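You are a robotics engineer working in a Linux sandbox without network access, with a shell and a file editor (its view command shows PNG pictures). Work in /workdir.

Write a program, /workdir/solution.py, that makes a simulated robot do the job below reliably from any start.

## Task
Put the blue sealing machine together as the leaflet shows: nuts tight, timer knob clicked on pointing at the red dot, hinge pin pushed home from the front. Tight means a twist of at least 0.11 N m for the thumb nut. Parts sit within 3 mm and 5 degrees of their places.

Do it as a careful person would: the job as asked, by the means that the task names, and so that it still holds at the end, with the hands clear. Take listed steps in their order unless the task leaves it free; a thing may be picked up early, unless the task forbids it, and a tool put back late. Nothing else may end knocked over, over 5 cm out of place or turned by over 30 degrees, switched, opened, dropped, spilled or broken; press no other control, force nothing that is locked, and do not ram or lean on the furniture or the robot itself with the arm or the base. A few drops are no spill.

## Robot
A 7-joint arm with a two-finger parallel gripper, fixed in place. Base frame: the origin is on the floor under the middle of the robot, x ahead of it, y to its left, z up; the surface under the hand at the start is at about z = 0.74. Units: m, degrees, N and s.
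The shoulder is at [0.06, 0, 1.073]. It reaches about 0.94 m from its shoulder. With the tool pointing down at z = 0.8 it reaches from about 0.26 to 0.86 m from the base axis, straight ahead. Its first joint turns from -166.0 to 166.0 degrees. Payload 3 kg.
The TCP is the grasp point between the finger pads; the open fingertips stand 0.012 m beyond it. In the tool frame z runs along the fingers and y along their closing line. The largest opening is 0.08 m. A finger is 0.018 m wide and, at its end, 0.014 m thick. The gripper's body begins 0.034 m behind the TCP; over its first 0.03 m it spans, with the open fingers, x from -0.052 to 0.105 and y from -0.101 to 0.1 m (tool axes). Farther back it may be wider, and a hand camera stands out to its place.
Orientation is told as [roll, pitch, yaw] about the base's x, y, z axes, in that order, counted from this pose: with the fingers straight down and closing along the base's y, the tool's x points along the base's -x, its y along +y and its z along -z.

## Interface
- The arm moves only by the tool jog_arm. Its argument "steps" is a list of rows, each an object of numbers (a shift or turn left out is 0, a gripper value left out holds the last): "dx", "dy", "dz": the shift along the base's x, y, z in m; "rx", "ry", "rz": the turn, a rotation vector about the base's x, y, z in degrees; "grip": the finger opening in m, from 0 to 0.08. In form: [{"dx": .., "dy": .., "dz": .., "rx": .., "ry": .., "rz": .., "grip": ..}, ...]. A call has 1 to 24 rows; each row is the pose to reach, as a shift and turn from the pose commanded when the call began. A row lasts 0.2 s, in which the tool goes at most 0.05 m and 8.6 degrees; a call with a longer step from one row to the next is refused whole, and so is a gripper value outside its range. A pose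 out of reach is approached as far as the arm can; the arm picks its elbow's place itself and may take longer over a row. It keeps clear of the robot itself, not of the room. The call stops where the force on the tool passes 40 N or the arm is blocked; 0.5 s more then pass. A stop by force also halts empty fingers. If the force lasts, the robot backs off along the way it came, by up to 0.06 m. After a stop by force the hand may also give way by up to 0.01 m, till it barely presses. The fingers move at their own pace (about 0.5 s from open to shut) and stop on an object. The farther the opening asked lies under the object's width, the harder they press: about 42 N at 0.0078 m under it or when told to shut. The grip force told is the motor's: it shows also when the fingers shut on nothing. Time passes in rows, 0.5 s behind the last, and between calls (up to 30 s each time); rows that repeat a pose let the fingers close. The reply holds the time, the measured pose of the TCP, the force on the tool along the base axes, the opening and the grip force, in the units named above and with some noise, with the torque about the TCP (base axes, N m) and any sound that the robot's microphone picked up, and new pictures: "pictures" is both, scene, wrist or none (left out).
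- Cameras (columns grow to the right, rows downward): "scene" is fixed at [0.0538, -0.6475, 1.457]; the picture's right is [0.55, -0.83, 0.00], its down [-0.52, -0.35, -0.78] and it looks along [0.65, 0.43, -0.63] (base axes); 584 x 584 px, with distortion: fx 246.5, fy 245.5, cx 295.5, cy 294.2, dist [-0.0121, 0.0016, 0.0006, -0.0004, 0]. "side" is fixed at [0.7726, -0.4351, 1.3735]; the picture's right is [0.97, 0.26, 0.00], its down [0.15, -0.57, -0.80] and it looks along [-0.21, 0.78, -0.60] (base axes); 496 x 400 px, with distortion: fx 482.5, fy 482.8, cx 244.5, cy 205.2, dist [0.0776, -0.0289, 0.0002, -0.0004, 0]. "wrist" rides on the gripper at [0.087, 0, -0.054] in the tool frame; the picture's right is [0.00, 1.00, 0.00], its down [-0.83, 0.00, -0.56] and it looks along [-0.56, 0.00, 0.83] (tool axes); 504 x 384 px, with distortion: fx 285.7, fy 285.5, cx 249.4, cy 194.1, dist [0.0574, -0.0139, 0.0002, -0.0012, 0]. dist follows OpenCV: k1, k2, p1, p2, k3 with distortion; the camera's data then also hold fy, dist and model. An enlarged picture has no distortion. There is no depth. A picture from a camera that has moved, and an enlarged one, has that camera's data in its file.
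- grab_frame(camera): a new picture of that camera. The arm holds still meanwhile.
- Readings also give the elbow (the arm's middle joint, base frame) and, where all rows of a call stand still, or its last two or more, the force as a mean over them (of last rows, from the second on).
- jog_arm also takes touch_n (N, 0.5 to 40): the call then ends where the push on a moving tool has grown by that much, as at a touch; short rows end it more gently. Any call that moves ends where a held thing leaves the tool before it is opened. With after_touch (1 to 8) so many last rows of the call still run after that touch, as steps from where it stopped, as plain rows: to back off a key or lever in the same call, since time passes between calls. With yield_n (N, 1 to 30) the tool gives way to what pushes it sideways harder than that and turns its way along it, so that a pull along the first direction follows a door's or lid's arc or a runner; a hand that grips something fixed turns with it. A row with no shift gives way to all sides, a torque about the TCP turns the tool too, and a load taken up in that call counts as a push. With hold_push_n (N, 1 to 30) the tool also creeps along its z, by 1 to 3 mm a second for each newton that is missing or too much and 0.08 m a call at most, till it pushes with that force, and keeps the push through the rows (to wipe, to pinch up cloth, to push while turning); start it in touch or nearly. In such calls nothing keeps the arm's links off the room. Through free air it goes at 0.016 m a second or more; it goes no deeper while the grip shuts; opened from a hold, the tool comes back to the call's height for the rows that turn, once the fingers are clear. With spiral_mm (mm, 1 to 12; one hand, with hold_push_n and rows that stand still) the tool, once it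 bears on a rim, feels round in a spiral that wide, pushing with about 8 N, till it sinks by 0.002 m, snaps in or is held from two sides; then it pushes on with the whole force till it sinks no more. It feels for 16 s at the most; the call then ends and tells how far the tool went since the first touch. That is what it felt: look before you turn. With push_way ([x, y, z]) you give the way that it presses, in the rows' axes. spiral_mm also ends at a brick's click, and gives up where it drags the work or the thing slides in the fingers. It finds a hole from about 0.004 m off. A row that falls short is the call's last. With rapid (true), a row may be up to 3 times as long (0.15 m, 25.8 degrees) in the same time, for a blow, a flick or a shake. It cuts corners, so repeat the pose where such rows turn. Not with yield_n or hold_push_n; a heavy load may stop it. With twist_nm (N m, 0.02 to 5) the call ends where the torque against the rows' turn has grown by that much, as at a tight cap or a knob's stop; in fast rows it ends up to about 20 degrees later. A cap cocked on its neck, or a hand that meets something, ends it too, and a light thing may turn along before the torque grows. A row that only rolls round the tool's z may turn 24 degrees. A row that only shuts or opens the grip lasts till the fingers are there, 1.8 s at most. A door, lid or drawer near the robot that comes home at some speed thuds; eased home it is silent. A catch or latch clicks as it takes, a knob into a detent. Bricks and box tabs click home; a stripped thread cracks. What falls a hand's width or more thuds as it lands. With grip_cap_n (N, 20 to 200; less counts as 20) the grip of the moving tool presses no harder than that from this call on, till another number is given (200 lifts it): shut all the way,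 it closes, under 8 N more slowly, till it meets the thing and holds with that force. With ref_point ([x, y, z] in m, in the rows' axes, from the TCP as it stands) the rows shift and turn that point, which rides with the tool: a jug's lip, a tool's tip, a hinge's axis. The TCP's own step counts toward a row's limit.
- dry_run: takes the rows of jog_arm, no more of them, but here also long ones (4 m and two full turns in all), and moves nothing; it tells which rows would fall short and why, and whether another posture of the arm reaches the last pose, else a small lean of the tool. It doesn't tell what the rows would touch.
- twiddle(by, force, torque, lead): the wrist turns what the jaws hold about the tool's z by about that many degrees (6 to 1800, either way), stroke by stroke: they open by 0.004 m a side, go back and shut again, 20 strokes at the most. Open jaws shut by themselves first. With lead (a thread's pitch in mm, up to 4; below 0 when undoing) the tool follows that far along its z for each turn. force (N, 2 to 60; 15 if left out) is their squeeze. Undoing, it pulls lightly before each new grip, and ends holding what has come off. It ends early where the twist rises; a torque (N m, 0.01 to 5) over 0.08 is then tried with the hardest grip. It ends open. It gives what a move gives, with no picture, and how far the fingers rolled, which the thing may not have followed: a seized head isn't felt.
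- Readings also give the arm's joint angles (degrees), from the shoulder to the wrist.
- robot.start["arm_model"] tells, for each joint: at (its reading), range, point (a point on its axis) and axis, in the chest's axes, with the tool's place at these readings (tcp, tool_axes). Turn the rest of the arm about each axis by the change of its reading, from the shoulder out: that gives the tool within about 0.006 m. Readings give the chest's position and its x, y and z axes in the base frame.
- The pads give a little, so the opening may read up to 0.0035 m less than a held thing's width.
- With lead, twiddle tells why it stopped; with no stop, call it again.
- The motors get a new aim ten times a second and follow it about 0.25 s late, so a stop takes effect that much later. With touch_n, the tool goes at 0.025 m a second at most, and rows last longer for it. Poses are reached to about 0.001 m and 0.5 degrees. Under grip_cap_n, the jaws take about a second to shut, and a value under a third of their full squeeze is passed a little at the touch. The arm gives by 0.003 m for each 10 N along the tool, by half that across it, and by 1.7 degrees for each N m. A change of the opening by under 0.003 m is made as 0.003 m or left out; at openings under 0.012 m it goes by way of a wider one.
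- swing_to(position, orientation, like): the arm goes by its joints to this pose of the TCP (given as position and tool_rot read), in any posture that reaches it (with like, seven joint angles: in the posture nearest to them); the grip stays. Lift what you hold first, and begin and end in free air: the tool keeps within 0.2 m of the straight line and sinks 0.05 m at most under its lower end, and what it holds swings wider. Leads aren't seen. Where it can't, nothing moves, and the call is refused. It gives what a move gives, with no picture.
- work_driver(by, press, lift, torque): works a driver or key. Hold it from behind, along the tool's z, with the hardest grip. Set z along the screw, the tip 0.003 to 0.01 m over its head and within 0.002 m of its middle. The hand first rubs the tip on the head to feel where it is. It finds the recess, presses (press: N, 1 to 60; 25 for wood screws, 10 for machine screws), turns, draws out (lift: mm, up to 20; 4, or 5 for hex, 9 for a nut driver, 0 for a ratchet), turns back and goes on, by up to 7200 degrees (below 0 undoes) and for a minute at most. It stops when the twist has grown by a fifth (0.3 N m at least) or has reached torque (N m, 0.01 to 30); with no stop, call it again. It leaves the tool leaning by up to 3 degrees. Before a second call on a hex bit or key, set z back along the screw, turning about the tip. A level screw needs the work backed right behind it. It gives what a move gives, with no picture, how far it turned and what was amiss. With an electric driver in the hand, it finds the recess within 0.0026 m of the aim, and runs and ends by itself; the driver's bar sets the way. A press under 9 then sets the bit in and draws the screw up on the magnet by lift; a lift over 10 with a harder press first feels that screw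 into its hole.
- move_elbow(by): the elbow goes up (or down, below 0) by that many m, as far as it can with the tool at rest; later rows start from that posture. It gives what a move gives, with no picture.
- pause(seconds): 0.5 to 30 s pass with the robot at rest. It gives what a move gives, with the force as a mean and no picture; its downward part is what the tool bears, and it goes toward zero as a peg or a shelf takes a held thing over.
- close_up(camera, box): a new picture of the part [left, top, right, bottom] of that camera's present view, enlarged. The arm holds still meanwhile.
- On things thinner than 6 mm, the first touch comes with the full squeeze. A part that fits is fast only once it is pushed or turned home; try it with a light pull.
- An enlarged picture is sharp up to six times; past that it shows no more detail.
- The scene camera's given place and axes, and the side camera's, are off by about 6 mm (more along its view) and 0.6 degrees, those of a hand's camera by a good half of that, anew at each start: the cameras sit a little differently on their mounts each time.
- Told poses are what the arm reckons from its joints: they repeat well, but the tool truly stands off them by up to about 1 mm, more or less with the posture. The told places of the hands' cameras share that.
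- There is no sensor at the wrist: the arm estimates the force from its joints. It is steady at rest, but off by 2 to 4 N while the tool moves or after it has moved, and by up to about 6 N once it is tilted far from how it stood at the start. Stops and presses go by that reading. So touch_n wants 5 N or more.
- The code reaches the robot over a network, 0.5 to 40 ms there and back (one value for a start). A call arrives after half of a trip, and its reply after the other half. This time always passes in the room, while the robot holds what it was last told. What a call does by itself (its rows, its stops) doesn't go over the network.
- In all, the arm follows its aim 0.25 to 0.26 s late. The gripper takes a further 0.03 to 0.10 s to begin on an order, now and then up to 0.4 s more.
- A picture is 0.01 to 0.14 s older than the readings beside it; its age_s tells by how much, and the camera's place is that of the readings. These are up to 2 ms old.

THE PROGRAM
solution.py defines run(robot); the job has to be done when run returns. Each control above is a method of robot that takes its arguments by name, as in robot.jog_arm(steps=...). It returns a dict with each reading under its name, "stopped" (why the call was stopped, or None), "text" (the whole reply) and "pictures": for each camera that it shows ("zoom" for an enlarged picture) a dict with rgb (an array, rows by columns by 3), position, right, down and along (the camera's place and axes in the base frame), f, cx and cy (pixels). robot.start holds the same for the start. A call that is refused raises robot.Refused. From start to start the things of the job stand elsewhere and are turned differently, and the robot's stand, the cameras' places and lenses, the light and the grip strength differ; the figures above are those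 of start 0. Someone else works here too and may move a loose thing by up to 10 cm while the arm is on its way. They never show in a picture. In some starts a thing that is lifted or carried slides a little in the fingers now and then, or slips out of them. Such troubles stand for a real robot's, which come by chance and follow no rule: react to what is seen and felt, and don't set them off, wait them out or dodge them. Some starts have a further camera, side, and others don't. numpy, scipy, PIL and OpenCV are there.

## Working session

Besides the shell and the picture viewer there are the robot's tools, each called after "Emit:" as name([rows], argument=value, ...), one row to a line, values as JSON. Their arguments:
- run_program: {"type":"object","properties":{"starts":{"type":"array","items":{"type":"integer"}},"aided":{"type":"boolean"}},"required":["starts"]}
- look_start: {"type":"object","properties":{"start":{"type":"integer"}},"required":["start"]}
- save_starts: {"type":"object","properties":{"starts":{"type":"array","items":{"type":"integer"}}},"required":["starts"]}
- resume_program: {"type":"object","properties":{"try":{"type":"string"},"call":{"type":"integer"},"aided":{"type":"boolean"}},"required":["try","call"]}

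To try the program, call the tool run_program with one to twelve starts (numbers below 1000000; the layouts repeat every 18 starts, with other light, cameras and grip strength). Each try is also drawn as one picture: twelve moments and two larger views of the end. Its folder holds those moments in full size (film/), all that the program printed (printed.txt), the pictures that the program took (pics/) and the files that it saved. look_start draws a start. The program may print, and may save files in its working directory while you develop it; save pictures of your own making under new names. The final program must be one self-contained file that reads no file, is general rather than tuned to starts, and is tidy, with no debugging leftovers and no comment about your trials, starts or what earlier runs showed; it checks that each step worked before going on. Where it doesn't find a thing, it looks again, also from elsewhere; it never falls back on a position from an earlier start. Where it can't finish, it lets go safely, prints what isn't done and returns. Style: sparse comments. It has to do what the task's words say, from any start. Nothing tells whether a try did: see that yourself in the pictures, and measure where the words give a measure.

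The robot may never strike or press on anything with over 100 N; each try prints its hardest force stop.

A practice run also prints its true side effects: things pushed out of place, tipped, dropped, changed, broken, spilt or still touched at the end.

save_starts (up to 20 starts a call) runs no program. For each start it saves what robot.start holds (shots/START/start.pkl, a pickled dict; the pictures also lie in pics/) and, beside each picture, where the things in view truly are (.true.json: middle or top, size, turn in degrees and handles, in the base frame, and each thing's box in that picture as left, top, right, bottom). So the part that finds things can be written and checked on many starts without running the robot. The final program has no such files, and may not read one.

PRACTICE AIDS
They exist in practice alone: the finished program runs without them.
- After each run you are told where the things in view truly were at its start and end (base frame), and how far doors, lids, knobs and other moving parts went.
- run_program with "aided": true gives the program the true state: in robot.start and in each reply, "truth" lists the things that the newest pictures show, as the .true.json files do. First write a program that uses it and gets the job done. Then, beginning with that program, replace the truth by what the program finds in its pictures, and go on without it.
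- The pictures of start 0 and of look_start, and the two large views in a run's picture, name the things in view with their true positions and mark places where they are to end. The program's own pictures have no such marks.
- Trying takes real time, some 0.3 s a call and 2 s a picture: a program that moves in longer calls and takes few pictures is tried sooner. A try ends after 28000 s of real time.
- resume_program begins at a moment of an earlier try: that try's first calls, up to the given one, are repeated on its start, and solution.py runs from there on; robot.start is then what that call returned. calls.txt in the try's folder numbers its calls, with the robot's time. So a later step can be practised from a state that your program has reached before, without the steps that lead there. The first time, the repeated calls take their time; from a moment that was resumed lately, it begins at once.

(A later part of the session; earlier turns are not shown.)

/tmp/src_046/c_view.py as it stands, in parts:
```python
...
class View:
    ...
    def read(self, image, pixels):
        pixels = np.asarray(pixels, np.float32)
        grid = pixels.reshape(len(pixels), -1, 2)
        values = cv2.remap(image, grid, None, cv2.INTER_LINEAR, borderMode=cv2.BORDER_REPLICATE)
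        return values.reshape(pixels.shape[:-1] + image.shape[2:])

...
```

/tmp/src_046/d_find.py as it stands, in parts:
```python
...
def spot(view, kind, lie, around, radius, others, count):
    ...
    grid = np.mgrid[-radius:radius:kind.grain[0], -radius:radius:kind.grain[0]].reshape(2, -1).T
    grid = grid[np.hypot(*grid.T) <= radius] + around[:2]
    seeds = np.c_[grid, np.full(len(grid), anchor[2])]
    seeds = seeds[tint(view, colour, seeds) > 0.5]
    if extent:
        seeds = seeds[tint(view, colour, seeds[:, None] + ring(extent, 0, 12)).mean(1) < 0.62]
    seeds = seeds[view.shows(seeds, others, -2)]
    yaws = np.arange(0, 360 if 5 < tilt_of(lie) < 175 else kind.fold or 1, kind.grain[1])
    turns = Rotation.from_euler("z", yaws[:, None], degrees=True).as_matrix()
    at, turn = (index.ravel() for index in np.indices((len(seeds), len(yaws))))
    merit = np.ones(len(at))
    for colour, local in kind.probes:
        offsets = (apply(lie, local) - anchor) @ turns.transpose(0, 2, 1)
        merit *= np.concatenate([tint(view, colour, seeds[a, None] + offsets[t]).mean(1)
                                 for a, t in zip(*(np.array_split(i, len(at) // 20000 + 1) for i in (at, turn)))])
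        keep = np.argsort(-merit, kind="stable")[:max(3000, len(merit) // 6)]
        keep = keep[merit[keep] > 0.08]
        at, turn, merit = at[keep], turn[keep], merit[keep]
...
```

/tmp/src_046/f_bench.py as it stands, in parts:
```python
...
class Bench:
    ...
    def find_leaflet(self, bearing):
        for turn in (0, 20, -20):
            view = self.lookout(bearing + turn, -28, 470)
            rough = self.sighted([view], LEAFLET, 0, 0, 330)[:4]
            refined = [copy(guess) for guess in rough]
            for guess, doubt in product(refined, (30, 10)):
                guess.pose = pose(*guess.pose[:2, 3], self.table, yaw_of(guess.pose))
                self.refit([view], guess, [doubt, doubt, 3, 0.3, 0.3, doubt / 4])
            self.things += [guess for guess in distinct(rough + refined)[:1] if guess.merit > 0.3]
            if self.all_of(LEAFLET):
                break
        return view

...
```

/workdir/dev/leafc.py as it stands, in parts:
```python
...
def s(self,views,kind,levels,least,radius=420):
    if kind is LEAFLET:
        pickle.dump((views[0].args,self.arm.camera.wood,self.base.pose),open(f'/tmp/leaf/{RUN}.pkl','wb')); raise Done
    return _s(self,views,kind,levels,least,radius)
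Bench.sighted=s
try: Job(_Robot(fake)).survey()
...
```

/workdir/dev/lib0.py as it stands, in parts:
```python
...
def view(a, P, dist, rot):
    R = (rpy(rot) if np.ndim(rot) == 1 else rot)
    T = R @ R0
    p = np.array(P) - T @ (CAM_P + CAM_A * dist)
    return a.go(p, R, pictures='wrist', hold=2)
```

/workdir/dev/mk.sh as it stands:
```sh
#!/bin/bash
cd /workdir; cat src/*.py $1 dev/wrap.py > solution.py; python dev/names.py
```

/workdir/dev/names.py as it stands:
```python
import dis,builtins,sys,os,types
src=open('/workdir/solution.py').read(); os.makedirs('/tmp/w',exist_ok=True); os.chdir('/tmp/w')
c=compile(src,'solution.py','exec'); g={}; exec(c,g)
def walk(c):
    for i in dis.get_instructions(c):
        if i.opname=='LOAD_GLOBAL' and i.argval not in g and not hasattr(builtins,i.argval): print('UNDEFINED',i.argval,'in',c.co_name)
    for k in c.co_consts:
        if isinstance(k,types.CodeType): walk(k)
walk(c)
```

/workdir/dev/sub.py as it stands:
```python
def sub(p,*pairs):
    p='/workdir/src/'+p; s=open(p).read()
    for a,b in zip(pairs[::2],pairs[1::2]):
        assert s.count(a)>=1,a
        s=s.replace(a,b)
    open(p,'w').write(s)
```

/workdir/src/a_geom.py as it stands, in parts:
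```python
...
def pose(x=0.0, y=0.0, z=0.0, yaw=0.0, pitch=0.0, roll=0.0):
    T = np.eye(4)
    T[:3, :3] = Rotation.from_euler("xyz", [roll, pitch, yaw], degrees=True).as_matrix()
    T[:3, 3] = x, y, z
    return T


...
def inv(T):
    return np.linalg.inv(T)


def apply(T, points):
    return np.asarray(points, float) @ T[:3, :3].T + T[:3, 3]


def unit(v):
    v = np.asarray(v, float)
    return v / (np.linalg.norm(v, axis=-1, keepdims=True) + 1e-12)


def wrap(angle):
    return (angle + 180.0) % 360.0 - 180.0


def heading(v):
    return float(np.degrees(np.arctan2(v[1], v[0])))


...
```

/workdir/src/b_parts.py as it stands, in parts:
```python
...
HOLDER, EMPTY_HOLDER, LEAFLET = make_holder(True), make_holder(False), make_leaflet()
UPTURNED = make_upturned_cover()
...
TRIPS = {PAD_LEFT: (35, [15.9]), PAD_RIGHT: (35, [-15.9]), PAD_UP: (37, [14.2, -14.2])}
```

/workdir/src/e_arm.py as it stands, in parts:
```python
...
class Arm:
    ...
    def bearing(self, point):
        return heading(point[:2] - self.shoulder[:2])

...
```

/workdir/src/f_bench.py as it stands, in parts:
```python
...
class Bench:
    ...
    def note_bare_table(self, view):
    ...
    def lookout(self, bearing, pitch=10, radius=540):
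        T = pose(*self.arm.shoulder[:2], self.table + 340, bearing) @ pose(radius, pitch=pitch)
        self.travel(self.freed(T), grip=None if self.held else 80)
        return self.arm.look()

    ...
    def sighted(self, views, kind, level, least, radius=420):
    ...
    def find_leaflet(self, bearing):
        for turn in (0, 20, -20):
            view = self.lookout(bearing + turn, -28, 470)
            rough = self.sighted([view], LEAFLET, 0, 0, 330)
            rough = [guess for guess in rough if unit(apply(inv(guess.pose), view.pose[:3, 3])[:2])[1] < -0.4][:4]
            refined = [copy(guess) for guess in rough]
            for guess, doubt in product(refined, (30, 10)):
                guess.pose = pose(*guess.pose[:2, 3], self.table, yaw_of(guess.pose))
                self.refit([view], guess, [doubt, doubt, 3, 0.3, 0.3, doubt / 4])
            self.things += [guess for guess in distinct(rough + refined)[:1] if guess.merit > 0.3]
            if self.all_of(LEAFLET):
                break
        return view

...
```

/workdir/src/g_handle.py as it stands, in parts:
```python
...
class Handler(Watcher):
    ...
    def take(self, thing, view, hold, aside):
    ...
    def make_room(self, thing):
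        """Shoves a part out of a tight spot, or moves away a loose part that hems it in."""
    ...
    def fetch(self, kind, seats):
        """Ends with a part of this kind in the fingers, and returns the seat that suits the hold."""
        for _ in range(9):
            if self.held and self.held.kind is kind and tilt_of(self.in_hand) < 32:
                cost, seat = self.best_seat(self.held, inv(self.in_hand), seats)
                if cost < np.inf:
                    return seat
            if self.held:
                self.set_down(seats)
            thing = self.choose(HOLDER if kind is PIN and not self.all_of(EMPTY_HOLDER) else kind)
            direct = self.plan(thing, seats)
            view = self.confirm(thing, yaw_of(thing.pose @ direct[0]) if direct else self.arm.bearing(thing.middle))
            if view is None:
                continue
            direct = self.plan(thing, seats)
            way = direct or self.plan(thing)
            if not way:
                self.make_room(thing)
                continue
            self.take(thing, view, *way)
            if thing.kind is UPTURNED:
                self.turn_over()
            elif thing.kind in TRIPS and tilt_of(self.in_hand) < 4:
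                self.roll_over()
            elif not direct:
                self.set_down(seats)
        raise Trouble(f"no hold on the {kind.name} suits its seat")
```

```bash
cd /workdir && cat src/h_job.py
```

```text
# ---------------------------------------------------------------- the assembly

NUT_SEAT, NUT_TRAVEL, LEAD = 4.1, 4.6, 0.8
ATTEMPTS = 10


class Job(Handler):
    def __init__(self, robot):
        super().__init__(robot)

        def either_way(y, z):
            return [pose(0, y, z, yaw, 0, roll) for yaw in (0, 180) for roll in (0, -4, 4, -8, 8)]

        self.steps = [(kind, self.lay, either_way(0, z)) for kind, z in ((BAR, 0), (WIRE, 5), (COVER, 0))]
        self.steps += [(PLATE, self.lay, either_way(y, 1.1)) for y in (25.5, -25.5)]
        self.steps += [(NUT, self.screw_on, [pose(x, y, NUT_SEAT, yaw) for yaw in range(0, 360, 15)]) for x, y in STUDS]
        self.steps += [(COVER, self.check_cover, [])]
        self.steps += [(KNOB, self.click_on, [pose(111, -29, 0.5)]), (LEVER, self.lay, [pose(-145, 0, 28)]),
                       (PIN, self.push_in, [pose(-145, -20.6, 28, 90)])]
        self.begun = None  # a part that is on the machine but not yet fast

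    def assemble(self):
        if self.base is None:  # dev
            self.survey()
            self.take_stock()
        while self.steps:
            self.persist(*self.steps[0])
            self.steps.pop(0)
            self.begun, self.caution, self.misses = None, 0.0, []

    def persist(self, kind, fit, seats):
        searches = 0
        for attempt in range(ATTEMPTS):
            try:
                note('STEP',len(self.steps),kind.name); checkpoint(self)
                if attempt:
                    self.regroup(seats, regrip=attempt % 2 == 0)
                return fit(kind, seats)
            except Trouble as trouble:
                note('TROUBLE',trouble)
                self.caution = self.caution + 6 if isinstance(trouble, Bump) else self.caution / 2
                searches += isinstance(trouble, Missing)
                if attempt == ATTEMPTS - 1 or searches == 2:
                    raise

    def regroup(self, seats, regrip):
        if self.held and not self.still_held():
            self.lose(self.held, self.arm.hand[:3, 3])
        if not self.held:
            self.arm.grip(self.arm.opening + 8)
            return
        self.travel(self.aloft(self.arm.goal))
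        with suppress(Trouble):
            self.refit_held(self.held_views())
        if regrip:
            self.set_down(seats)

    def withdraw(self):
        self.regroup((), regrip=True)
        self.travel(self.drawn_in(raised(self.aloft(self.arm.goal), 60), 60), grip=80)

    def hand_for(self, seat):
        return self.base.pose @ seat @ inv(self.in_hand)

    def held_at(self, seat):
        return inv(self.base.pose @ seat) @ self.arm.hand @ self.in_hand

    def line_up(self, seat, mark):
        """Brings the held part to a pose on the base, watching both. mark is a point of the base to enlarge."""
        arm = self.arm
        aside = 55 * np.sign(apply(inv(self.base.pose), arm.shoulder)[1]) if self.held.kind is LEVER else 0
        self.travel(self.hand_for(pose(0, aside, 45) @ seat))
        above = self.held_views(apply(self.base.pose, mark))
        self.refit_held(above)
        if not self.refit_base(above, 3):
            self.recover_base()
            self.travel(self.hand_for(raised(seat, 45)))
            above = []
        for lift in (4, 0, 0):
            target = self.hand_for(raised(seat, lift))
            if not self.within_reach(target, 2) or self.tightness(target, self.held) == np.inf:
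                raise Trouble(f"the {self.held.kind.name} has slid too far in the fingers")
            arm.move(target, speed=70, dwell=1)
            views = self.held_views(apply(self.base.pose, mark))
            slid = self.refit_held(views)
            self.refit_base(views + above)
            if slid < 2:
                break
        arm.settle(self.hand_for(seat))
        note('lined',self.held_at(seat),'slack',arm.slack(arm.hand))

    def misplacement(self, thing, seat, views):
        """Measures a part that has been let go. Returns how far it is from its seat, in mm and degrees."""
        kind = thing.kind
        thing.pose = self.base.pose @ seat
        self.refit_base(views)
        lean, place = 60 / (kind.size + 30), self.base.pose @ seat
        sigma = [1.5, 1.0, 1.5, 0.01 if kind is PIN else 1.0, lean, 2 * lean if kind.fold else 0.01]
        thing.pose, share = locate(views, kind, place, sigma, self.bodies(thing))
        note('INSPECT',kind.name,inv(place)@thing.pose,share)
        if share < 0.3:
            return np.inf, np.inf
        return np.linalg.norm(thing.middle - apply(place, kind.middle)), gap(thing.pose, place)[1]

    def inspect(self, thing, seat, within=2.2):
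        """Books a part as fitted if it is seen to sit in its place."""
        middle = apply(self.base.pose @ seat, thing.kind.middle)
        for twist in (None, 0, 70):
            if twist is not None:
                self.travel(self.viewpoint(middle, 60 + thing.kind.size / 4, self.arm.bearing(middle) + twist), grip=80)
            off, turned = self.misplacement(thing, seat, self.views_of(middle, size=40 + thing.kind.size))
            if off < within and turned < 3.5:
                thing.pose, thing.fitted = self.base.pose @ seat, True
                return True
        return False

    def lies_in_place(self, thing, seats):
        level = [seat for seat in seats if not tilt_of(seat)]
        seat = min(level, key=lambda seat: gap(thing.pose, self.base.pose @ seat)[1])
        return max(gap(thing.pose, self.base.pose @ seat)) < 4 and self.inspect(thing, seat)

    def lower(self, seat, hover, mark):
        """Lowers the held part to where it can be let go, stepping aside if it lands on an edge."""
        arm, kind = self.arm, self.held.kind
        cloud, top = hand_skin(round(arm.opening + 8)), GRIPS[kind].drop
        drops = np.arange(0.2 + tilt_of(seat) / 4, top, 0.3)
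        drop = next((z for z in drops if self.room(self.hand_for(raised(seat, z)), cloud) > 0.2), top)
        for aside in (0, 0.8, -0.8):
            if aside:
                arm.settle(self.hand_for(pose(0, aside, hover) @ seat))
            arm.move(self.hand_for(pose(0, aside, drop) @ seat), speed=10, touch=6, free=False)
            slid = self.refit_held(self.held_views(apply(self.base.pose, mark)))
            at = self.held_at(seat)
            note('lay',aside,drop,at,arm.force,arm.reply['stopped'])
            if (apply(at, kind.middle) - kind.middle)[2] < drop + 2 and tilt_of(at) < 3:
                return
            if slid > 2:
                break
        raise Trouble(f"the {kind.name} doesn't go down")

    def lay(self, kind, seats):
        if not self.held and self.lies_in_place(self.choose(kind), seats):
            return
        seat = self.fetch(kind, seats)
        end = np.sign(apply(seat @ inv(self.in_hand), [-90, 0, 0])[0])
        mark = {PLATE: (55 * end, seat[1, 3], 15), COVER: (80 * end, 0, 12)}.get(kind, (95 * end, 0, 14))
        hover = {COVER: 10, LEVER: 34}.get(kind, 17 - seat[2, 3])
        self.line_up(raised(seat, hover), mark)
        self.lower(seat, hover, mark)
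        thing = self.release(70)
        if not self.inspect(thing, pose(*seat[:3, 3], yaw_of(seat))):
            self.lose(thing, thing.middle)
            raise Trouble(f"the {kind.name} doesn't sit in its place")

    # ------------------------------------------------------------ thumb nuts

    def slip_on(self, seat, below):
        """Lowers the held part over its stud or shaft, to less than `below` mm above its seat."""
        arm = self.arm
        arm.move(self.hand_for(raised(seat, 1.5)), speed=7, touch=6, free=False)
        for feel in (False, True):
            if feel:
                arm.feel_down()
            self.refit_held(self.views_of(apply(arm.hand, [0, 0, -8])))
            note('slip on',self.held_at(seat),arm.force)
            if self.held_at(seat)[2, 3] < below:
                return
        raise Trouble(f"the {self.held.kind.name} doesn't go on")

    def start_nut(self, seats):
        seat = self.fetch(NUT, seats)
        self.line_up(raised(seat, 18 - NUT_SEAT), (*seat[:2, 3], 14))
        self.slip_on(seat, NUT_TRAVEL + 2.5)
        self.begun = self.release(rise=0)
        self.begun.fitted = True

    def nut_height(self, nut, seat):
        views = self.views_of(nut.middle)
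        self.refit_base(views)
        T, _ = locate(views, NUT, nut.pose, [0.15, 0.15, 2, 0.2, 0.2, 0.01], self.bodies(nut))
        height = (inv(self.base.pose @ seat) @ T)[2, 3]
        nut.pose = self.base.pose @ raised(seat, height)
        return height

    def stroke(self, nut):
        """Hand poses 10 degrees apart that turn a nut clockwise, leaning only where room or reach is short."""
        longest, centre = [], apply(nut.pose, [0, 0, 14.5])
        for lean in (0, -7, 7, -13, 13, -18, 18, -23, 23):
            run = []
            for twist in range(180, -91, -10):
                T = pose(z=abs(lean) / 6) @ pose(*centre, self.arm.bearing(centre) + twist, lean) @ pose(z=TIP - 6)
                run = run + [T] if self.within_reach(T, 6) and self.tightness(T, nut) < 4 else []
                longest = max(longest, run, key=len)
            if len(longest) > 8:
                break
        if len(longest) < 5:
            raise Trouble("there is no room to turn the thumb nut")
        return longest[max(0, len(longest) - 18):][:17]

    def screw_on(self, kind, seats):
        if self.begun:
            self.travel(raised(self.stroke(self.begun)[0], 25), grip=26)
            self.refit_base(self.views_of(), 3)
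        else:
            self.start_nut(seats)
        arm, nut, seat, forced = self.arm, self.begun, seats[0], 0
        for count in range(14):
            height, stroke = self.nut_height(nut, seat), self.stroke(nut)
            note('nut height',height,len(stroke),stroke[0])
            if height < -2.2:
                self.lose(nut, nut.middle)
                self.begun = None
                raise Trouble(f"the {kind.name} has not taken the thread")
            if count == 0 and min(gap(arm.hand, T)[1] for T in stroke) > 7:
                self.travel(raised(stroke[0], 22), grip=26)
                arm.move(stroke[0], speed=40)
            forced += self.tighten(stroke) if height < 0.9 else 0
            if forced > 1:
                break
            for _ in range(round(np.clip(36 * (height - 0.1) / LEAD, 16, 64) / (len(stroke) - 1))):
                arm.move(*self.way_back(stroke), spin=True)
                arm.sweep(stroke[::-2][::-1], 13, 26)
        else:
            raise Trouble(f"the {kind.name} doesn't come tight")
        arm.move(raised(arm.goal, 30), speed=90, dwell=1)
        if not self.inspect(nut, seat):
            raise Trouble(f"the {kind.name} doesn't sit in its place")

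    def way_back(self, stroke):
        nearest = np.argmin([gap(self.arm.hand, T)[1] for T in stroke])
        return stroke[:max(nearest, 1):2][::-1]

    def tighten(self, stroke):
        """Turns with the hardest grip. A tight nut stays behind, and its corners force the fingers apart."""
        arm, forced = self.arm, 0
        arm.move(*self.way_back(stroke), spin=True)
        arm.grip(0)
        narrowest = arm.opening
        log=[]
        for T in stroke[1:]:
            arm.move(T, free=False)
            log.append((round(arm.opening,1),arm.reply['torque'][2]))
            narrowest = min(narrowest, arm.opening)
            forced += arm.opening > narrowest + 0.55
            if forced == 2:
                break
        note('tighten',log,arm.reply['finger_force'],'crack' in arm.heard)
        arm.grip(26)
        return forced

    def check_cover(self, kind, _):
        """Nothing but the plates keeps the cover from creeping lengthwise; if it has, it is slid back."""
        arm, cover = self.arm, self.all_of(kind)[0]
        holds = [pose(0, 0, 5.5 + abs(pitch) / 6, yaw, pitch) @ pose(z=TIP) for yaw in (0, 180) for pitch in (0, -6, 6)]
        hold = min(holds, key=lambda hold: self.awkwardness(cover.pose @ hold) + tilt_of(hold))
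        self.travel(self.freed(raised(cover.pose @ hold, 70)), grip=gape(cover))
        views = self.views_of(apply(cover.pose @ hold, [-80, 0, -TIP]), size=70)
        self.refit_base(views)
        T, share = locate(views, kind, cover.pose, [8, 1, 0.5, 0.3, 0.3, 0.5], self.bodies(cover))
        crept = (inv(cover.pose) @ T)[0, 3]
        note('crept',crept,share)
        if share > 0.4 and abs(crept) > 2:
            start = cover.pose @ pose(crept) @ hold
            arm.move(raised(start, 20), speed=100)
            arm.move(start, speed=20, touch=7, free=False)
            arm.grip(0)
            self.slide(cover.pose @ hold)
            note('slid',inv(cover.pose@hold)@arm.hand,arm.force,arm.opening)
            arm.grip(gape(cover))
            raise Trouble(f"the {kind.name} has crept from its place")

    # ------------------------------------------------------------ push fits

    def press_home(self, way, limit):
        """Pushes on by small steps until something snaps in, or the force reaches a limit."""
        arm, before = self.arm, self.arm.force
        for _ in range(24):
            note('press',arm.hand,arm.force)
            if arm.snapped() or (before - arm.force) @ way > limit:
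                break
            arm.move(pose(*0.8 * way) @ arm.goal, free=False)
        return arm.snapped()

    def click_on(self, kind, seats):
        arm = self.arm
        if not self.begun:
            seat = self.fetch(kind, seats)
            self.line_up(raised(seat, 12), (111, -29, 10))
            arm.heard = ""
            self.slip_on(seat, 4)
            arm.move(self.hand_for(raised(seat, 0.5)), speed=7, free=False)
            if not self.press_home(-self.base.pose[:3, 2], 30):
                raise Trouble(f"the {kind.name} doesn't click on")
            self.begun = self.release(40)
            self.begun.fitted = True
        if not self.inspect(self.begun, seats[0]):
            self.set_pointer(self.begun, seats[0])
            raise Trouble(f"the {kind.name} doesn't point at the red dot")

    def set_pointer(self, knob, seat):
        arm, place = self.arm, self.base.pose @ seat
        error = np.clip(yaw_of(inv(place) @ knob.pose), -15, 15)
        start = place @ pose(yaw=error) @ inv(self.in_hand)
        self.travel(raised(start, 22), grip=28)
        arm.move(start, speed=20, touch=7, free=False)
        arm.grip(14)
        arm.move(self.hand_for(seat), free=False, dwell=1)
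        note('set pointer',error,arm.reply['torque'])
        arm.grip(28)
        arm.move(raised(arm.goal, 40), speed=90, dwell=1)

    def start_pin(self, seats):
        arm, seat = self.arm, self.fetch(PIN, seats)
        self.line_up(seat @ pose(-PIN_TRAVEL - 4), seat[:3, 3])
        for rise in (0, 2, -2, 4, -4):
            arm.move(self.hand_for(seat @ pose(-PIN_TRAVEL, 0, rise)), speed=20, dwell=1)
            self.slide(self.hand_for(seat @ pose(-17, 0, rise)))
            note('pin in',rise,self.held_at(seat),arm.force)
            if self.held_at(seat)[0, 3] > -24 and self.still_held():
                self.begun = self.release(rise=0)
                self.begun.fitted = True
                return
            arm.move(self.hand_for(seat @ pose(-PIN_TRAVEL - 4, 0, rise)), speed=20, free=False)
            views = self.held_views()
            self.refit_held(views)
            self.refit_base(views)
        raise Trouble("the hinge pin doesn't find its hole")

    def push_in(self, kind, seats):
        """The pin is let go part of the way in, so that the holes line it up, and pushed on by its end."""
        arm, seat = self.arm, seats[0]
        if self.begun:
            self.travel(self.hand_for(seat @ pose(-PIN_TRAVEL)))
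        else:
            self.start_pin(seats)
            arm.move(self.hand_for(seat @ pose(-PIN_TRAVEL)), speed=40)
        arm.grip(2)
        self.slide(self.hand_for(seat))
        note('pushed',inv(self.base.pose@seat)@arm.hand,arm.force,arm.snapped())
        arm.move(pose(*-4 * (self.base.pose @ seat)[:3, 0]) @ arm.goal, speed=20)
        arm.move(raised(arm.goal, 25), raised(self.hand_for(seat), 55), speed=90, grip=60, dwell=1)
        if not self.inspect(self.begun, seat, 1.3):
            raise Trouble(f"the {kind.name} isn't home")


def run(robot):
    job = Job(robot)
    try:
        job.assemble()
    except (Trouble, robot.Refused) as trouble:
        print(f"Gave up: {trouble}. Not fitted: {', '.join(kind.name for kind, _, seats in job.steps if seats)}.")
    try:
        job.withdraw()
    except Trouble as trouble:
        print(f"Could not withdraw: {trouble}.")
```

```bash
cd /workdir && python - <<'E'
exec(open('dev/sub.py').read())
sub('d_find.py','''    turns = Rotation.from_euler("z", yaws[:, None], degrees=True).as_matrix()
''','''    if kind is LEAFLET:
        yaws = yaws[np.abs(wrap(yaws + 90 - heading(view.pose[:3, 2]))) < 66]
    turns = Rotation.from_euler("z", yaws[:, None], degrees=True).as_matrix()
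''')
sub('f_bench.py','''            rough = self.sighted([view], LEAFLET, 0, 0, 330)
            rough = [guess for guess in rough if unit(apply(inv(guess.pose), view.pose[:3, 3])[:2])[1] < -0.4][:4]
''','''            rough = self.sighted([view], LEAFLET, 0, 0, 330)[:4]
''')
E
cat dev/lib.py | head -30; dev/mk.sh; python /tmp/t3.py
```

```text
import pickle, sys, glob, time
for f in sorted(glob.glob('/workdir/src/[a-y]*.py')): exec(compile(open(f).read(),f,'exec'))
np.set_printoptions(precision=2,suppress=True,linewidth=170)
def draw(v,items,sc=1,gain=1):
    im=cv2.resize(v.rgb[:,:,::-1].copy(),None,fx=sc,fy=sc,interpolation=cv2.INTER_CUBIC)
    if gain!=1: im=(255*(im/255.)**(1/gain)).astype(np.uint8)
    for it in items:
        _,px,_,_=v.edges_of(*it)
        for p in px:
            q=(p+0.5)*sc-0.5; im[int(round(q[1])),int(round(q[0]))]=(0,255,0)
    return im
def mont(ims,cols,fn='/workdir/pics/m.png'):
    h=max(i.shape[0] for i in ims); w=max(i.shape[1] for i in ims)
    W=np.zeros((h*((len(ims)+cols-1)//cols),w*cols,3),np.uint8)
    for k,i in enumerate(ims): W[k//cols*h:k//cols*h+i.shape[0],k%cols*w:k%cols*w+i.shape[1]]=i
    cv2.imwrite(fn,W)
TRUE={'sealer base':(BASE,pose(19.5,0,9.8)),'insulating bar':(BAR,pose(z=-2.5)),'heating wire':(WIRE,pose(z=-1)),'wire cover':(COVER,pose(z=-4.4)),'clamp plate':(PLATE,pose(z=-1.5)),
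 'thumb nut':(NUT,pose(z=-7.5)),'timer knob':(KNOB,pose(z=-8.5)),'pressing arm':(LEVER,pose(-136.5,0,5)),'pin block':(HOLDER,pose(0,0,6,90)@pose(-15.5)),'sealer leaflet':(LEAFLET,pose(0,-93,-133))}
def true_pose(t): return pose(*np.array(t['centre'])*1000,t['yaw'])@TRUE[t['name']][1]
import json
def load(run,cam,opening=80):
    out=[]
    for f in sorted(glob.glob(f'/workdir/runs/{run}/pics/*.png')):
        if 'scene' in f or 'side' in f: continue
        out.append(f)
    return out
def view_of(f,cam,H=None,opening=80):
    p=json.load(open(f[:-4]+'.json')); p['rgb']=cv2.imread(f)[:,:,::-1]
    v=View(p,cam)
    if H is not None: v=View(p,cam,H,opening)
[876.91  54.72 745.15] -87.1 0.76 col 0.62 n 116 eye [ -16.01 -451.92  342.34] [(5, 0.67), (5, 0.86), (1, 1.0), (8, 0.89), (9, 1.0)]
[964.12  75.68 734.18] -82.0 0.17 col 0.21 n 164 eye [ -50.19 -538.24  352.52] [(5, 0.67), (5, 0.5), (1, 1.0), (9, 0.94), (9, 0.71)]
[924.7  200.28 740.61] -110.8 0.1 col 0.34 n 143 eye [ 319.3  -413.54  346.72] [(5, 0.53), (4, 0.74), (1, 0.82), (9, 1.0), (9, 1.0)]
[876.64  52.7  744.59] -86.1 0.9 col 0.83 n 116 eye [ -27.08 -451.08  342.92] [(4, 0.67), (5, 0.91), (1, 1.0), (8, 0.89), (9, 1.0)]
[938.82  74.76 737.44] -85.5 0.0 col 0.0 n 158 eye [ -14.29 -514.9   349.52] [(5, 0.83), (6, 0.39), (1, 0.5), (8, 0.94), (9, 0.7)]
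[934.54 103.18 738.8 ] -100.9 0.13 col 0.25 n 144 eye [ 149.71 -490.51  348.45] [(6, 0.83), (6, 0.33), (1, 1.0), (8, 0.94), (9, 0.89)]
[0.2  0.35 4.82]
```

```bash
cd /workdir && sed -i 's/rough=\[g for g in rough if unit.*\]\[:4\]; refined/rough=rough[:4]; refined/' /tmp/t4.py && grep -n "rough\[:4\]" /tmp/t4.py && time python /tmp/t4.py
```

```text
11:    rough=rough[:4]; refined=[copy(g) for g in rough]
00 044_start108 806 354 y-84 m0.94 f-0.92 | 872 498 y-108 m0.25 f-0.55
00 061_start108 806 353 y-84 m0.90 f-0.92 | 873 504 y-110 m0.20 f-0.53
01 044_start109 877 53 y-86 m0.90 f-1.00 | 964 76 y-82 m0.17 f-1.00
01 045_start127 867 61 y-87 m0.87 f-1.00 | 916 119 y-104 m0.23 f-0.93
02 044_start110 465 815 y-53 m0.83 f-0.88 | 396 786 y-70 m0.18 f-0.61
02 046_start200 464 813 y-52 m0.85 f-0.88 | 414 790 y-66 m0.26 f-0.69
02 061_start110 465 815 y-53 m0.84 f-0.87 | 415 771 y-65 m0.18 f-0.71
03 044_start111 888 226 y-89 m0.87 f-0.97 | 899 385 y-93 m0.17 f-0.83
03 045_start129 879 219 y-87 m0.80 f-0.98 | 981 368 y-114 m0.15 f-0.66
03 046_start201 888 225 y-88 m0.82 f-0.98 | 966 339 y-113 m0.18 f-0.70
04 045_start112 829 209 y-84 m0.79 f-0.97 | 865 262 y-95 m0.20 f-0.86
04 046_start202 834 206 y-84 m0.91 f-0.97 | 918 359 y-109 m0.17 f-0.63
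05 045_start113 827 384 y-85 m0.94 f-0.93 | 864 435 y-91 m0.17 f-0.85
05 046_start203 820 391 y-86 m0.95 f-0.91 | 864 436 y-89 m0.44 f-0.87
06 045_start114 827 61 y-91 m0.94 f-1.00 | 894 115 y-101 m0.19 f-0.93
06 046_start204 827 66 y-91 m0.95 f-1.00 | 921 110 y-92 m0.23 f-0.98
07 045_start115 878 134 y-90 m0.76 f-0.98 | 919 184 y-102 m0.20 f-0.88
07 046_start205 878 134 y-88 m0.93 f-0.99 | 972 186 y-89 m0.22 f-0.97
08 045_start116 880 313 y-89 m0.96 f-0.94 | 820 339 y-107 m0.23 f-0.72
08 046_start206 875 319 y-90 m0.90 f-0.93 | 824 356 y-110 m0.22 f-0.67
09 045_start117 827 174 y-91 m0.94 f-0.97 | 778 241 y-122 m0.15 f-0.56
09 046_start207 833 168 y-90 m0.93 f-0.98 | 785 238 y-122 m0.19 f-0.57
10 044_start100 874 197 y-89 m0.89 f-0.98 | 832 240 y-106 m0.14 f-0.81
10 046_start208 877 203 y-89 m0.90 f-0.98 | 839 264 y-114 m0.13 f-0.69
10 061_start100 875 197 y-88 m0.92 f-0.98 | 979 256 y-89 m0.22 f-0.96
11 044_start101 873 1 y-91 m0.86 f-1.00 | 802 42 y-119 m0.10 f-0.80
11 046_start209 878 -2 y-89 m0.86 f-1.00 | 938 -91 y-57 m0.11 f-0.74
11 061_start101 873 -3 y-90 m0.69 f-1.00 | 849 90 y-128 m0.13 f-0.62
12 044_start102 829 176 y-91 m0.91 f-0.96 | 914 221 y-89 m0.20 f-0.96
12 045_start120 825 174 y-91 m0.78 f-0.96 | 773 240 y-118 m0.12 f-0.58
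12 046_start210 826 178 y-91 m0.77 f-0.96 | 836 319 y-132 m0.15 f-0.28
13 044_start103 849 135 y-91 m0.74 f-0.98 | 948 274 y-122 m0.18 f-0.58
13 045_start121 857 138 y-92 m0.74 f-0.98 | 964 275 y-122 m0.17 f-0.59
13 046_start211 854 132 y-92 m0.75 f-0.98 | 950 259 y-119 m0.11 f-0.64
13 061_start103 848 135 y-91 m0.72 f-0.98 | 934 247 y-116 m0.09 f-0.68
14 044_start104 867 87 y-89 m0.95 f-1.00 | 914 24 y-64 m0.24 f-0.88
14 061_start104 867 87 y-89 m0.96 f-1.00 | 944 39 y-75 m0.23 f-0.96
15 044_start105 819 353 y-83 m0.88 f-0.93 | 917 137 y-58 m0.13 f-0.86
15 061_start105 820 353 y-83 m0.94 f-0.93 | 893 499 y-108 m0.14 f-0.56
16 044_start106 824 351 y-87 m0.69 f-0.94 | 855 449 y-110 m0.17 f-0.62
16 045_start124 819 357 y-87 m0.98 f-0.93 | 872 463 y-108 m0.18 f-0.64
17 044_start107 838 183 y-92 m0.81 f-0.95 | 767 250 y-125 m0.16 f-0.46
17 045_start125 832 179 y-93 m0.87 f-0.95 | 888 139 y-72 m0.15 f-0.99
17 061_start107 838 183 y-92 m0.81 f-0.95 | 778 238 y-114 m0.14 f-0.66
real	1m3.384s
user	1m44.472s
sys	0m10.782s
```

```bash
cd /workdir && python - <<'E'
exec(open('dev/sub.py').read())
sub('g_handle.py','''                self.make_room(thing)
                continue
            self.take(thing, view, *way)
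            if thing.kind is UPTURNED:
''','''                self.make_room(thing)
                continue
            for turn in (-25, 0, 25) if thing.kind in (*TRIPS, UPTURNED) else ():
                self.note_bare_table(self.lookout(self.arm.bearing(self.base.middle) + turn))
            self.take(thing, view, *way)
            if thing.kind is UPTURNED:
''')
E
cat /tmp/exp3.py | cut -c1-200; cat dev/replay.py | cut -c1-200; cat src/e_arm.py
```

```text
def run(robot):
    j=Job(robot); j.survey(); j.take_stock()
    j.steps=j.steps[-2:-1]
    k=int(abs(j.base.pose[0,3])*1000)%4
    for _ in range(4):
        try: j.fetch(LEVER, j.steps[0][2]); break
        except Trouble as t: note('pre',t); j.regroup((),False)
    T=next(T for T in (p@pose(0,0,125,roll=(62,-62,80,-80)[k]) for p in chain(j.free_places(330,130),j.free_places(330,70))) if j.within_reach(T,40) and j.fits(T,j.held) and abs(j.arm.twist(T))<100)
    j.travel(T); j.arm.grip(80); j.lose(j.held, T[:3,3]); note('TEST DROP',T)
    j.arm.move(pose(*T[:2,3],j.table+200,yaw_of(T)))
    j.assemble(); j.withdraw()
# usage: exec after setting RUN; gives job_at(call), view_at(call)
import os,glob,pickle
R=f'/workdir/runs/{RUN}'; os.makedirs('/tmp/w',exist_ok=True); os.chdir('/tmp/w')
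exec(open('/workdir/dev/lib.py').read()); exec(open('/workdir/dev/wrap.py').read()); _LOG=sys.stdout
class Fake:
    Refused=type('Refused',(Exception,),{})
    def __init__(s):
        f=open(R+'/replies.pkl','rb'); s.start=pickle.load(f); s.L=[]
        P=[p for p in sorted(glob.glob(R+'/pics/*.png'),key=lambda p:int(p.split('/')[-1].split('_')[0])) if not p.split('/')[-1].startswith('000_')]
        try:
            while True: s.L.append(pickle.load(f))
        except EOFError: pass
        W=[p for e in s.L for p in e[2]['pictures'].values()]
        for p,fn in zip(W,P[-len(W):]): p['file']=fn
        s.off=min([int(f[-7:-3]) for f in glob.glob(R+'/ck*')]) if 'arm_model' not in s.start or 'b64decode' in open(R+'/solution.py').read() else 0; s.i=0
    def get(s,i):
        n,k,r=s.L[i]
        for p in r['pictures'].values(): p['rgb']=cv2.imread(p['file'])[:,:,::-1]
        return n,k,r
    def __getattr__(s,name):
        def call(**k):
            n,_,r=s.get(s.i); s.i+=1; assert n==name,('diverged',s.i+s.off,n,name); return r
        return call
fake=Fake()
def job_at(c):
    c=max(k for k in [int(f[-7:-3]) for f in glob.glob(R+'/ck*')] if k<=c)
    fake.i=c-fake.off; _N[0]=c; return restore(open(R+'/ck%04d.gz'%c,'rb').read(),_Robot(fake))
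def view_at(job,c):
    n,k,r=fake.get(c-1-fake.off); a=job.arm
    o=next(e[2]['grip_width'] for e in fake.L[c-1-fake.off::-1] if 'grip_width' in e[2])*1000
    return View(list(r['pictures'].values())[0],a.camera,a.from_lens@pose(*a.pads),o)


# ---------------------------------------------------------------- the arm

class Trouble(Exception):
    """A step did not go as planned; the caller looks again and retries."""


class Bump(Trouble):
    """The arm ran into something."""


class Missing(Trouble):
    """A part can't be found anywhere."""


class Arm:
    """Moves the hand frame: origin between the pads, z up the fingers, camera on the -x side."""

    LENS = (-86.6, 0.0, 54.2)

    def __init__(self, robot):
        self.robot = robot
        self.camera, self.pads = Camera(), np.zeros(3)
        self.heard, self.bias = "", np.zeros(3)
        self.take(robot.start)
        lens = View(robot.start["pictures"]["wrist"], self.camera).told
        self.bias = lens[:3, 3] - apply(self.told, self.LENS)
        self.take(robot.start)
        self.from_lens = inv(lens) @ self.told
        self.resync()
        model = robot.start["arm_model"]
        joints = np.array(model["point"]) * 1000
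        self.shoulder = joints[1] + np.array(robot.start["chest position"]) * 1000
        self.stretch = np.linalg.norm(joints[3] - joints[1]) + np.linalg.norm(joints[4] - joints[3])
        to_wrist = joints[4] - np.array(model["tcp"]) * 1000
        self.wrist_up = abs(to_wrist @ model["axis"][6])
        self.wrist_aside = np.linalg.norm(np.cross(to_wrist, model["axis"][6]))

    def take(self, reply):
        roll, pitch, yaw = reply["tool_rot"]
        self.told = pose(*np.array(reply["position"]) * 1000 + self.bias, yaw, pitch, roll)
        self.opening = reply["grip_width"] * 1000
        self.force = np.array(reply["wrist_force"], float)
        self.heard += reply["text"] + "\n"
        self.reply = reply
        return reply

    def snapped(self):
        return bool(re.search(r"heard:.*(snap|click)", self.heard))

    def resync(self):
        self.aim, self.averaged = self.told.copy(), 0

    @property
    def hand(self):
        return self.told @ pose(*self.pads)

    @property
    def goal(self):
        return self.aim @ pose(*self.pads)

    def bearing(self, point):
        return heading(point[:2] - self.shoulder[:2])

    def twist(self, T):
        """The hand's yaw from its bearing, unwrapped over the range of the last joint."""
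        return wrap(yaw_of(T) - self.bearing(T[:3, 3]) - 45) + 45

    def slack(self, T):
        """How much farther the arm could stretch at this pose."""
        back = apply(inv(T), self.shoulder) - [0, 0, self.wrist_up]
        return self.stretch - np.hypot(np.hypot(*back[:2]) - self.wrist_aside, back[2])

    def between(self, A, B, speed, rate=6.0):
        bearings = self.bearing(A[:3, 3]), self.bearing(B[:3, 3])
        yaw = self.twist(B) - self.twist(A) + wrap(bearings[1] - bearings[0])
        leans = [turn_between(pose(yaw=yaw_of(T)), T) for T in (A, B)]
        turn = np.hypot(yaw, np.linalg.norm(leans[1] - leans[0]))
        rows = max(1, int(np.ceil(max(gap(A, B)[0] / (0.2 * speed), turn / rate))))
        path = []
        for s in np.arange(1, rows + 1) / rows:
            s -= 0.04 * np.sin(2 * np.pi * s)
            T = nudge([0, 0, 0, *(leans[0] + s * (leans[1] - leans[0]))]) @ pose(yaw=yaw_of(A) + s * yaw)
            T[:3, 3] = A[:3, 3] + s * (B[:3, 3] - A[:3, 3])
            path.append(T @ pose(*-self.pads))
        return path

    def path(self, targets, speed, rate=6.0):
        return [T for A, B in zip([self.goal, *targets], targets) for T in self.between(A, B, speed, rate)]

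    def row(self, T):
        values = np.r_[(T[:3, 3] - self.aim[:3, 3]) / 1000, turn_between(self.aim, T)]
        return dict(zip(("dx", "dy", "dz", "rx", "ry", "rz"), map(float, values)))

    def jog(self, rows, **options):
        try:
            return self.take(self.robot.jog_arm(steps=rows, **options))["stopped"]
        except self.robot.Refused as refusal:
            raise Trouble(str(refusal)) from refusal

    def move(self, *targets, speed=150.0, grip=None, touch=None, free=True, dwell=0, spin=False):
        """Goes through the targets at `speed` mm/s, setting the grip past the first of several.

        True if a touch of `touch` N ended the move.
        """
        path = self.path(targets, speed, 20.1 if spin else 6.0)
        path += path[-1:] * dwell
        grip_from = len(self.path(targets[:1], speed)) if len(targets) > 1 else 0
        options = {"touch_n": touch} if touch else {"rapid": True} if spin else {}
        while path:
            leg, path = path[:24], path[24:]
            rows = [self.row(T) for T in leg]
            if grip is not None and 0 <= grip_from < len(rows):
                rows[grip_from]["grip"] = min(grip / 1000, 0.08)
            grip_from -= len(rows)
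            stopped = self.jog(rows, **options)
            if stopped and touch and "as was asked" in stopped:
                places = np.array([T[:3, 3] for T in [self.aim] + leg])
                line = np.linspace(places[:-1], places[1:], 30).reshape(-1, 3)
                nearest = np.linalg.norm(line - self.told[:3, 3], axis=1).argmin()
                self.aim = leg[nearest % len(leg)].copy()
                self.aim[:3, 3] = line[nearest]
                self.averaged = min(self.averaged, 3)
                return True
            if stopped:
                self.resync()
                raise (Bump if re.search("limit|blocked", stopped) else Trouble)(stopped)
            self.aim = leg[-1]
        if free:
            # The commanded pose is never told: keep the record of it on the mean of the readings.
            self.averaged = 1 if gap(self.aim, self.told)[0] > 2.5 else min(self.averaged + 1, 8)
            shift = (self.told[:3, 3] - self.aim[:3, 3]) / self.averaged
            self.aim = displaced(self.aim, [*shift, *turn_between(self.aim, self.told) / self.averaged])
        return False

    def settle(self, target):
        """Goes to a nearby pose and trims what friction leaves of the error."""
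        self.move(target, speed=25, dwell=1)
        for _ in range(2):
            error = target[:3, 3] - self.hand[:3, 3]
            if np.linalg.norm(error) > 0.45:
                self.move(pose(*0.7 * error) @ self.goal, free=False, dwell=1)

    def feel_down(self):
        """Bears lightly on a rim and circles until the held part sinks in."""
        self.jog([{"dz": 0.0}] * 3, hold_push_n=6, spiral_mm=3, push_way=[0, 0, -1])
        note('feel',self.reply['stopped'],self.force)
        self.resync()

    def sweep(self, poses, shut, opening):
        self.grip(shut)
        self.move(*poses, spin=True, free=False)
        self.grip(opening)

    def loosen(self, shifts, openings):
        """Opens the fingers step by step while the hand goes through these shifts."""
        self.jog([dict(self.row(pose(*shift) @ self.aim), grip=opening / 1000)
                  for shift, opening in zip(shifts, openings)])
        note('loosen',self.reply['stopped'],self.force,self.opening)
        self.resync()

    def grip(self, opening):
        """Sets the opening, easing upward if the fingertips catch on what is under them."""
        for _ in range(3):
            stopped = self.jog([{"grip": float(np.clip(opening / 1000, 0, 0.08))}])
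            if stopped:
                self.resync()
            if not stopped or "limit" not in stopped:
                return
            self.move(raised(self.goal, 0.3), free=False)

    def look(self):
        picture = self.robot.grab_frame(camera="wrist")["pictures"]["wrist"]
        return View(picture, self.camera, self.from_lens @ pose(*self.pads), self.opening)

    def zoom(self, view, point, size):
        """An enlarged picture, `size` mm wide, round a point of the present view."""
        frame = np.array([view.width, view.height])
        half = view.focal[0] * size / 2 / max(apply(inv(view.pose), point)[2], 20)
        half = np.clip(half / view.width, 1 / 12, 0.45) * frame
        middle = np.clip(view.project(point), half, frame - half)
        box = [int(round(v)) for v in np.r_[middle - half, middle + half]]
        picture = self.robot.close_up(camera="wrist", box=box)["pictures"]["zoom"]
        return View(picture, self.camera, self.from_lens @ pose(*self.pads), self.opening)
```

```bash
cd /workdir && dev/mk.sh /tmp/exp3.py
```

```text
(no output)
```

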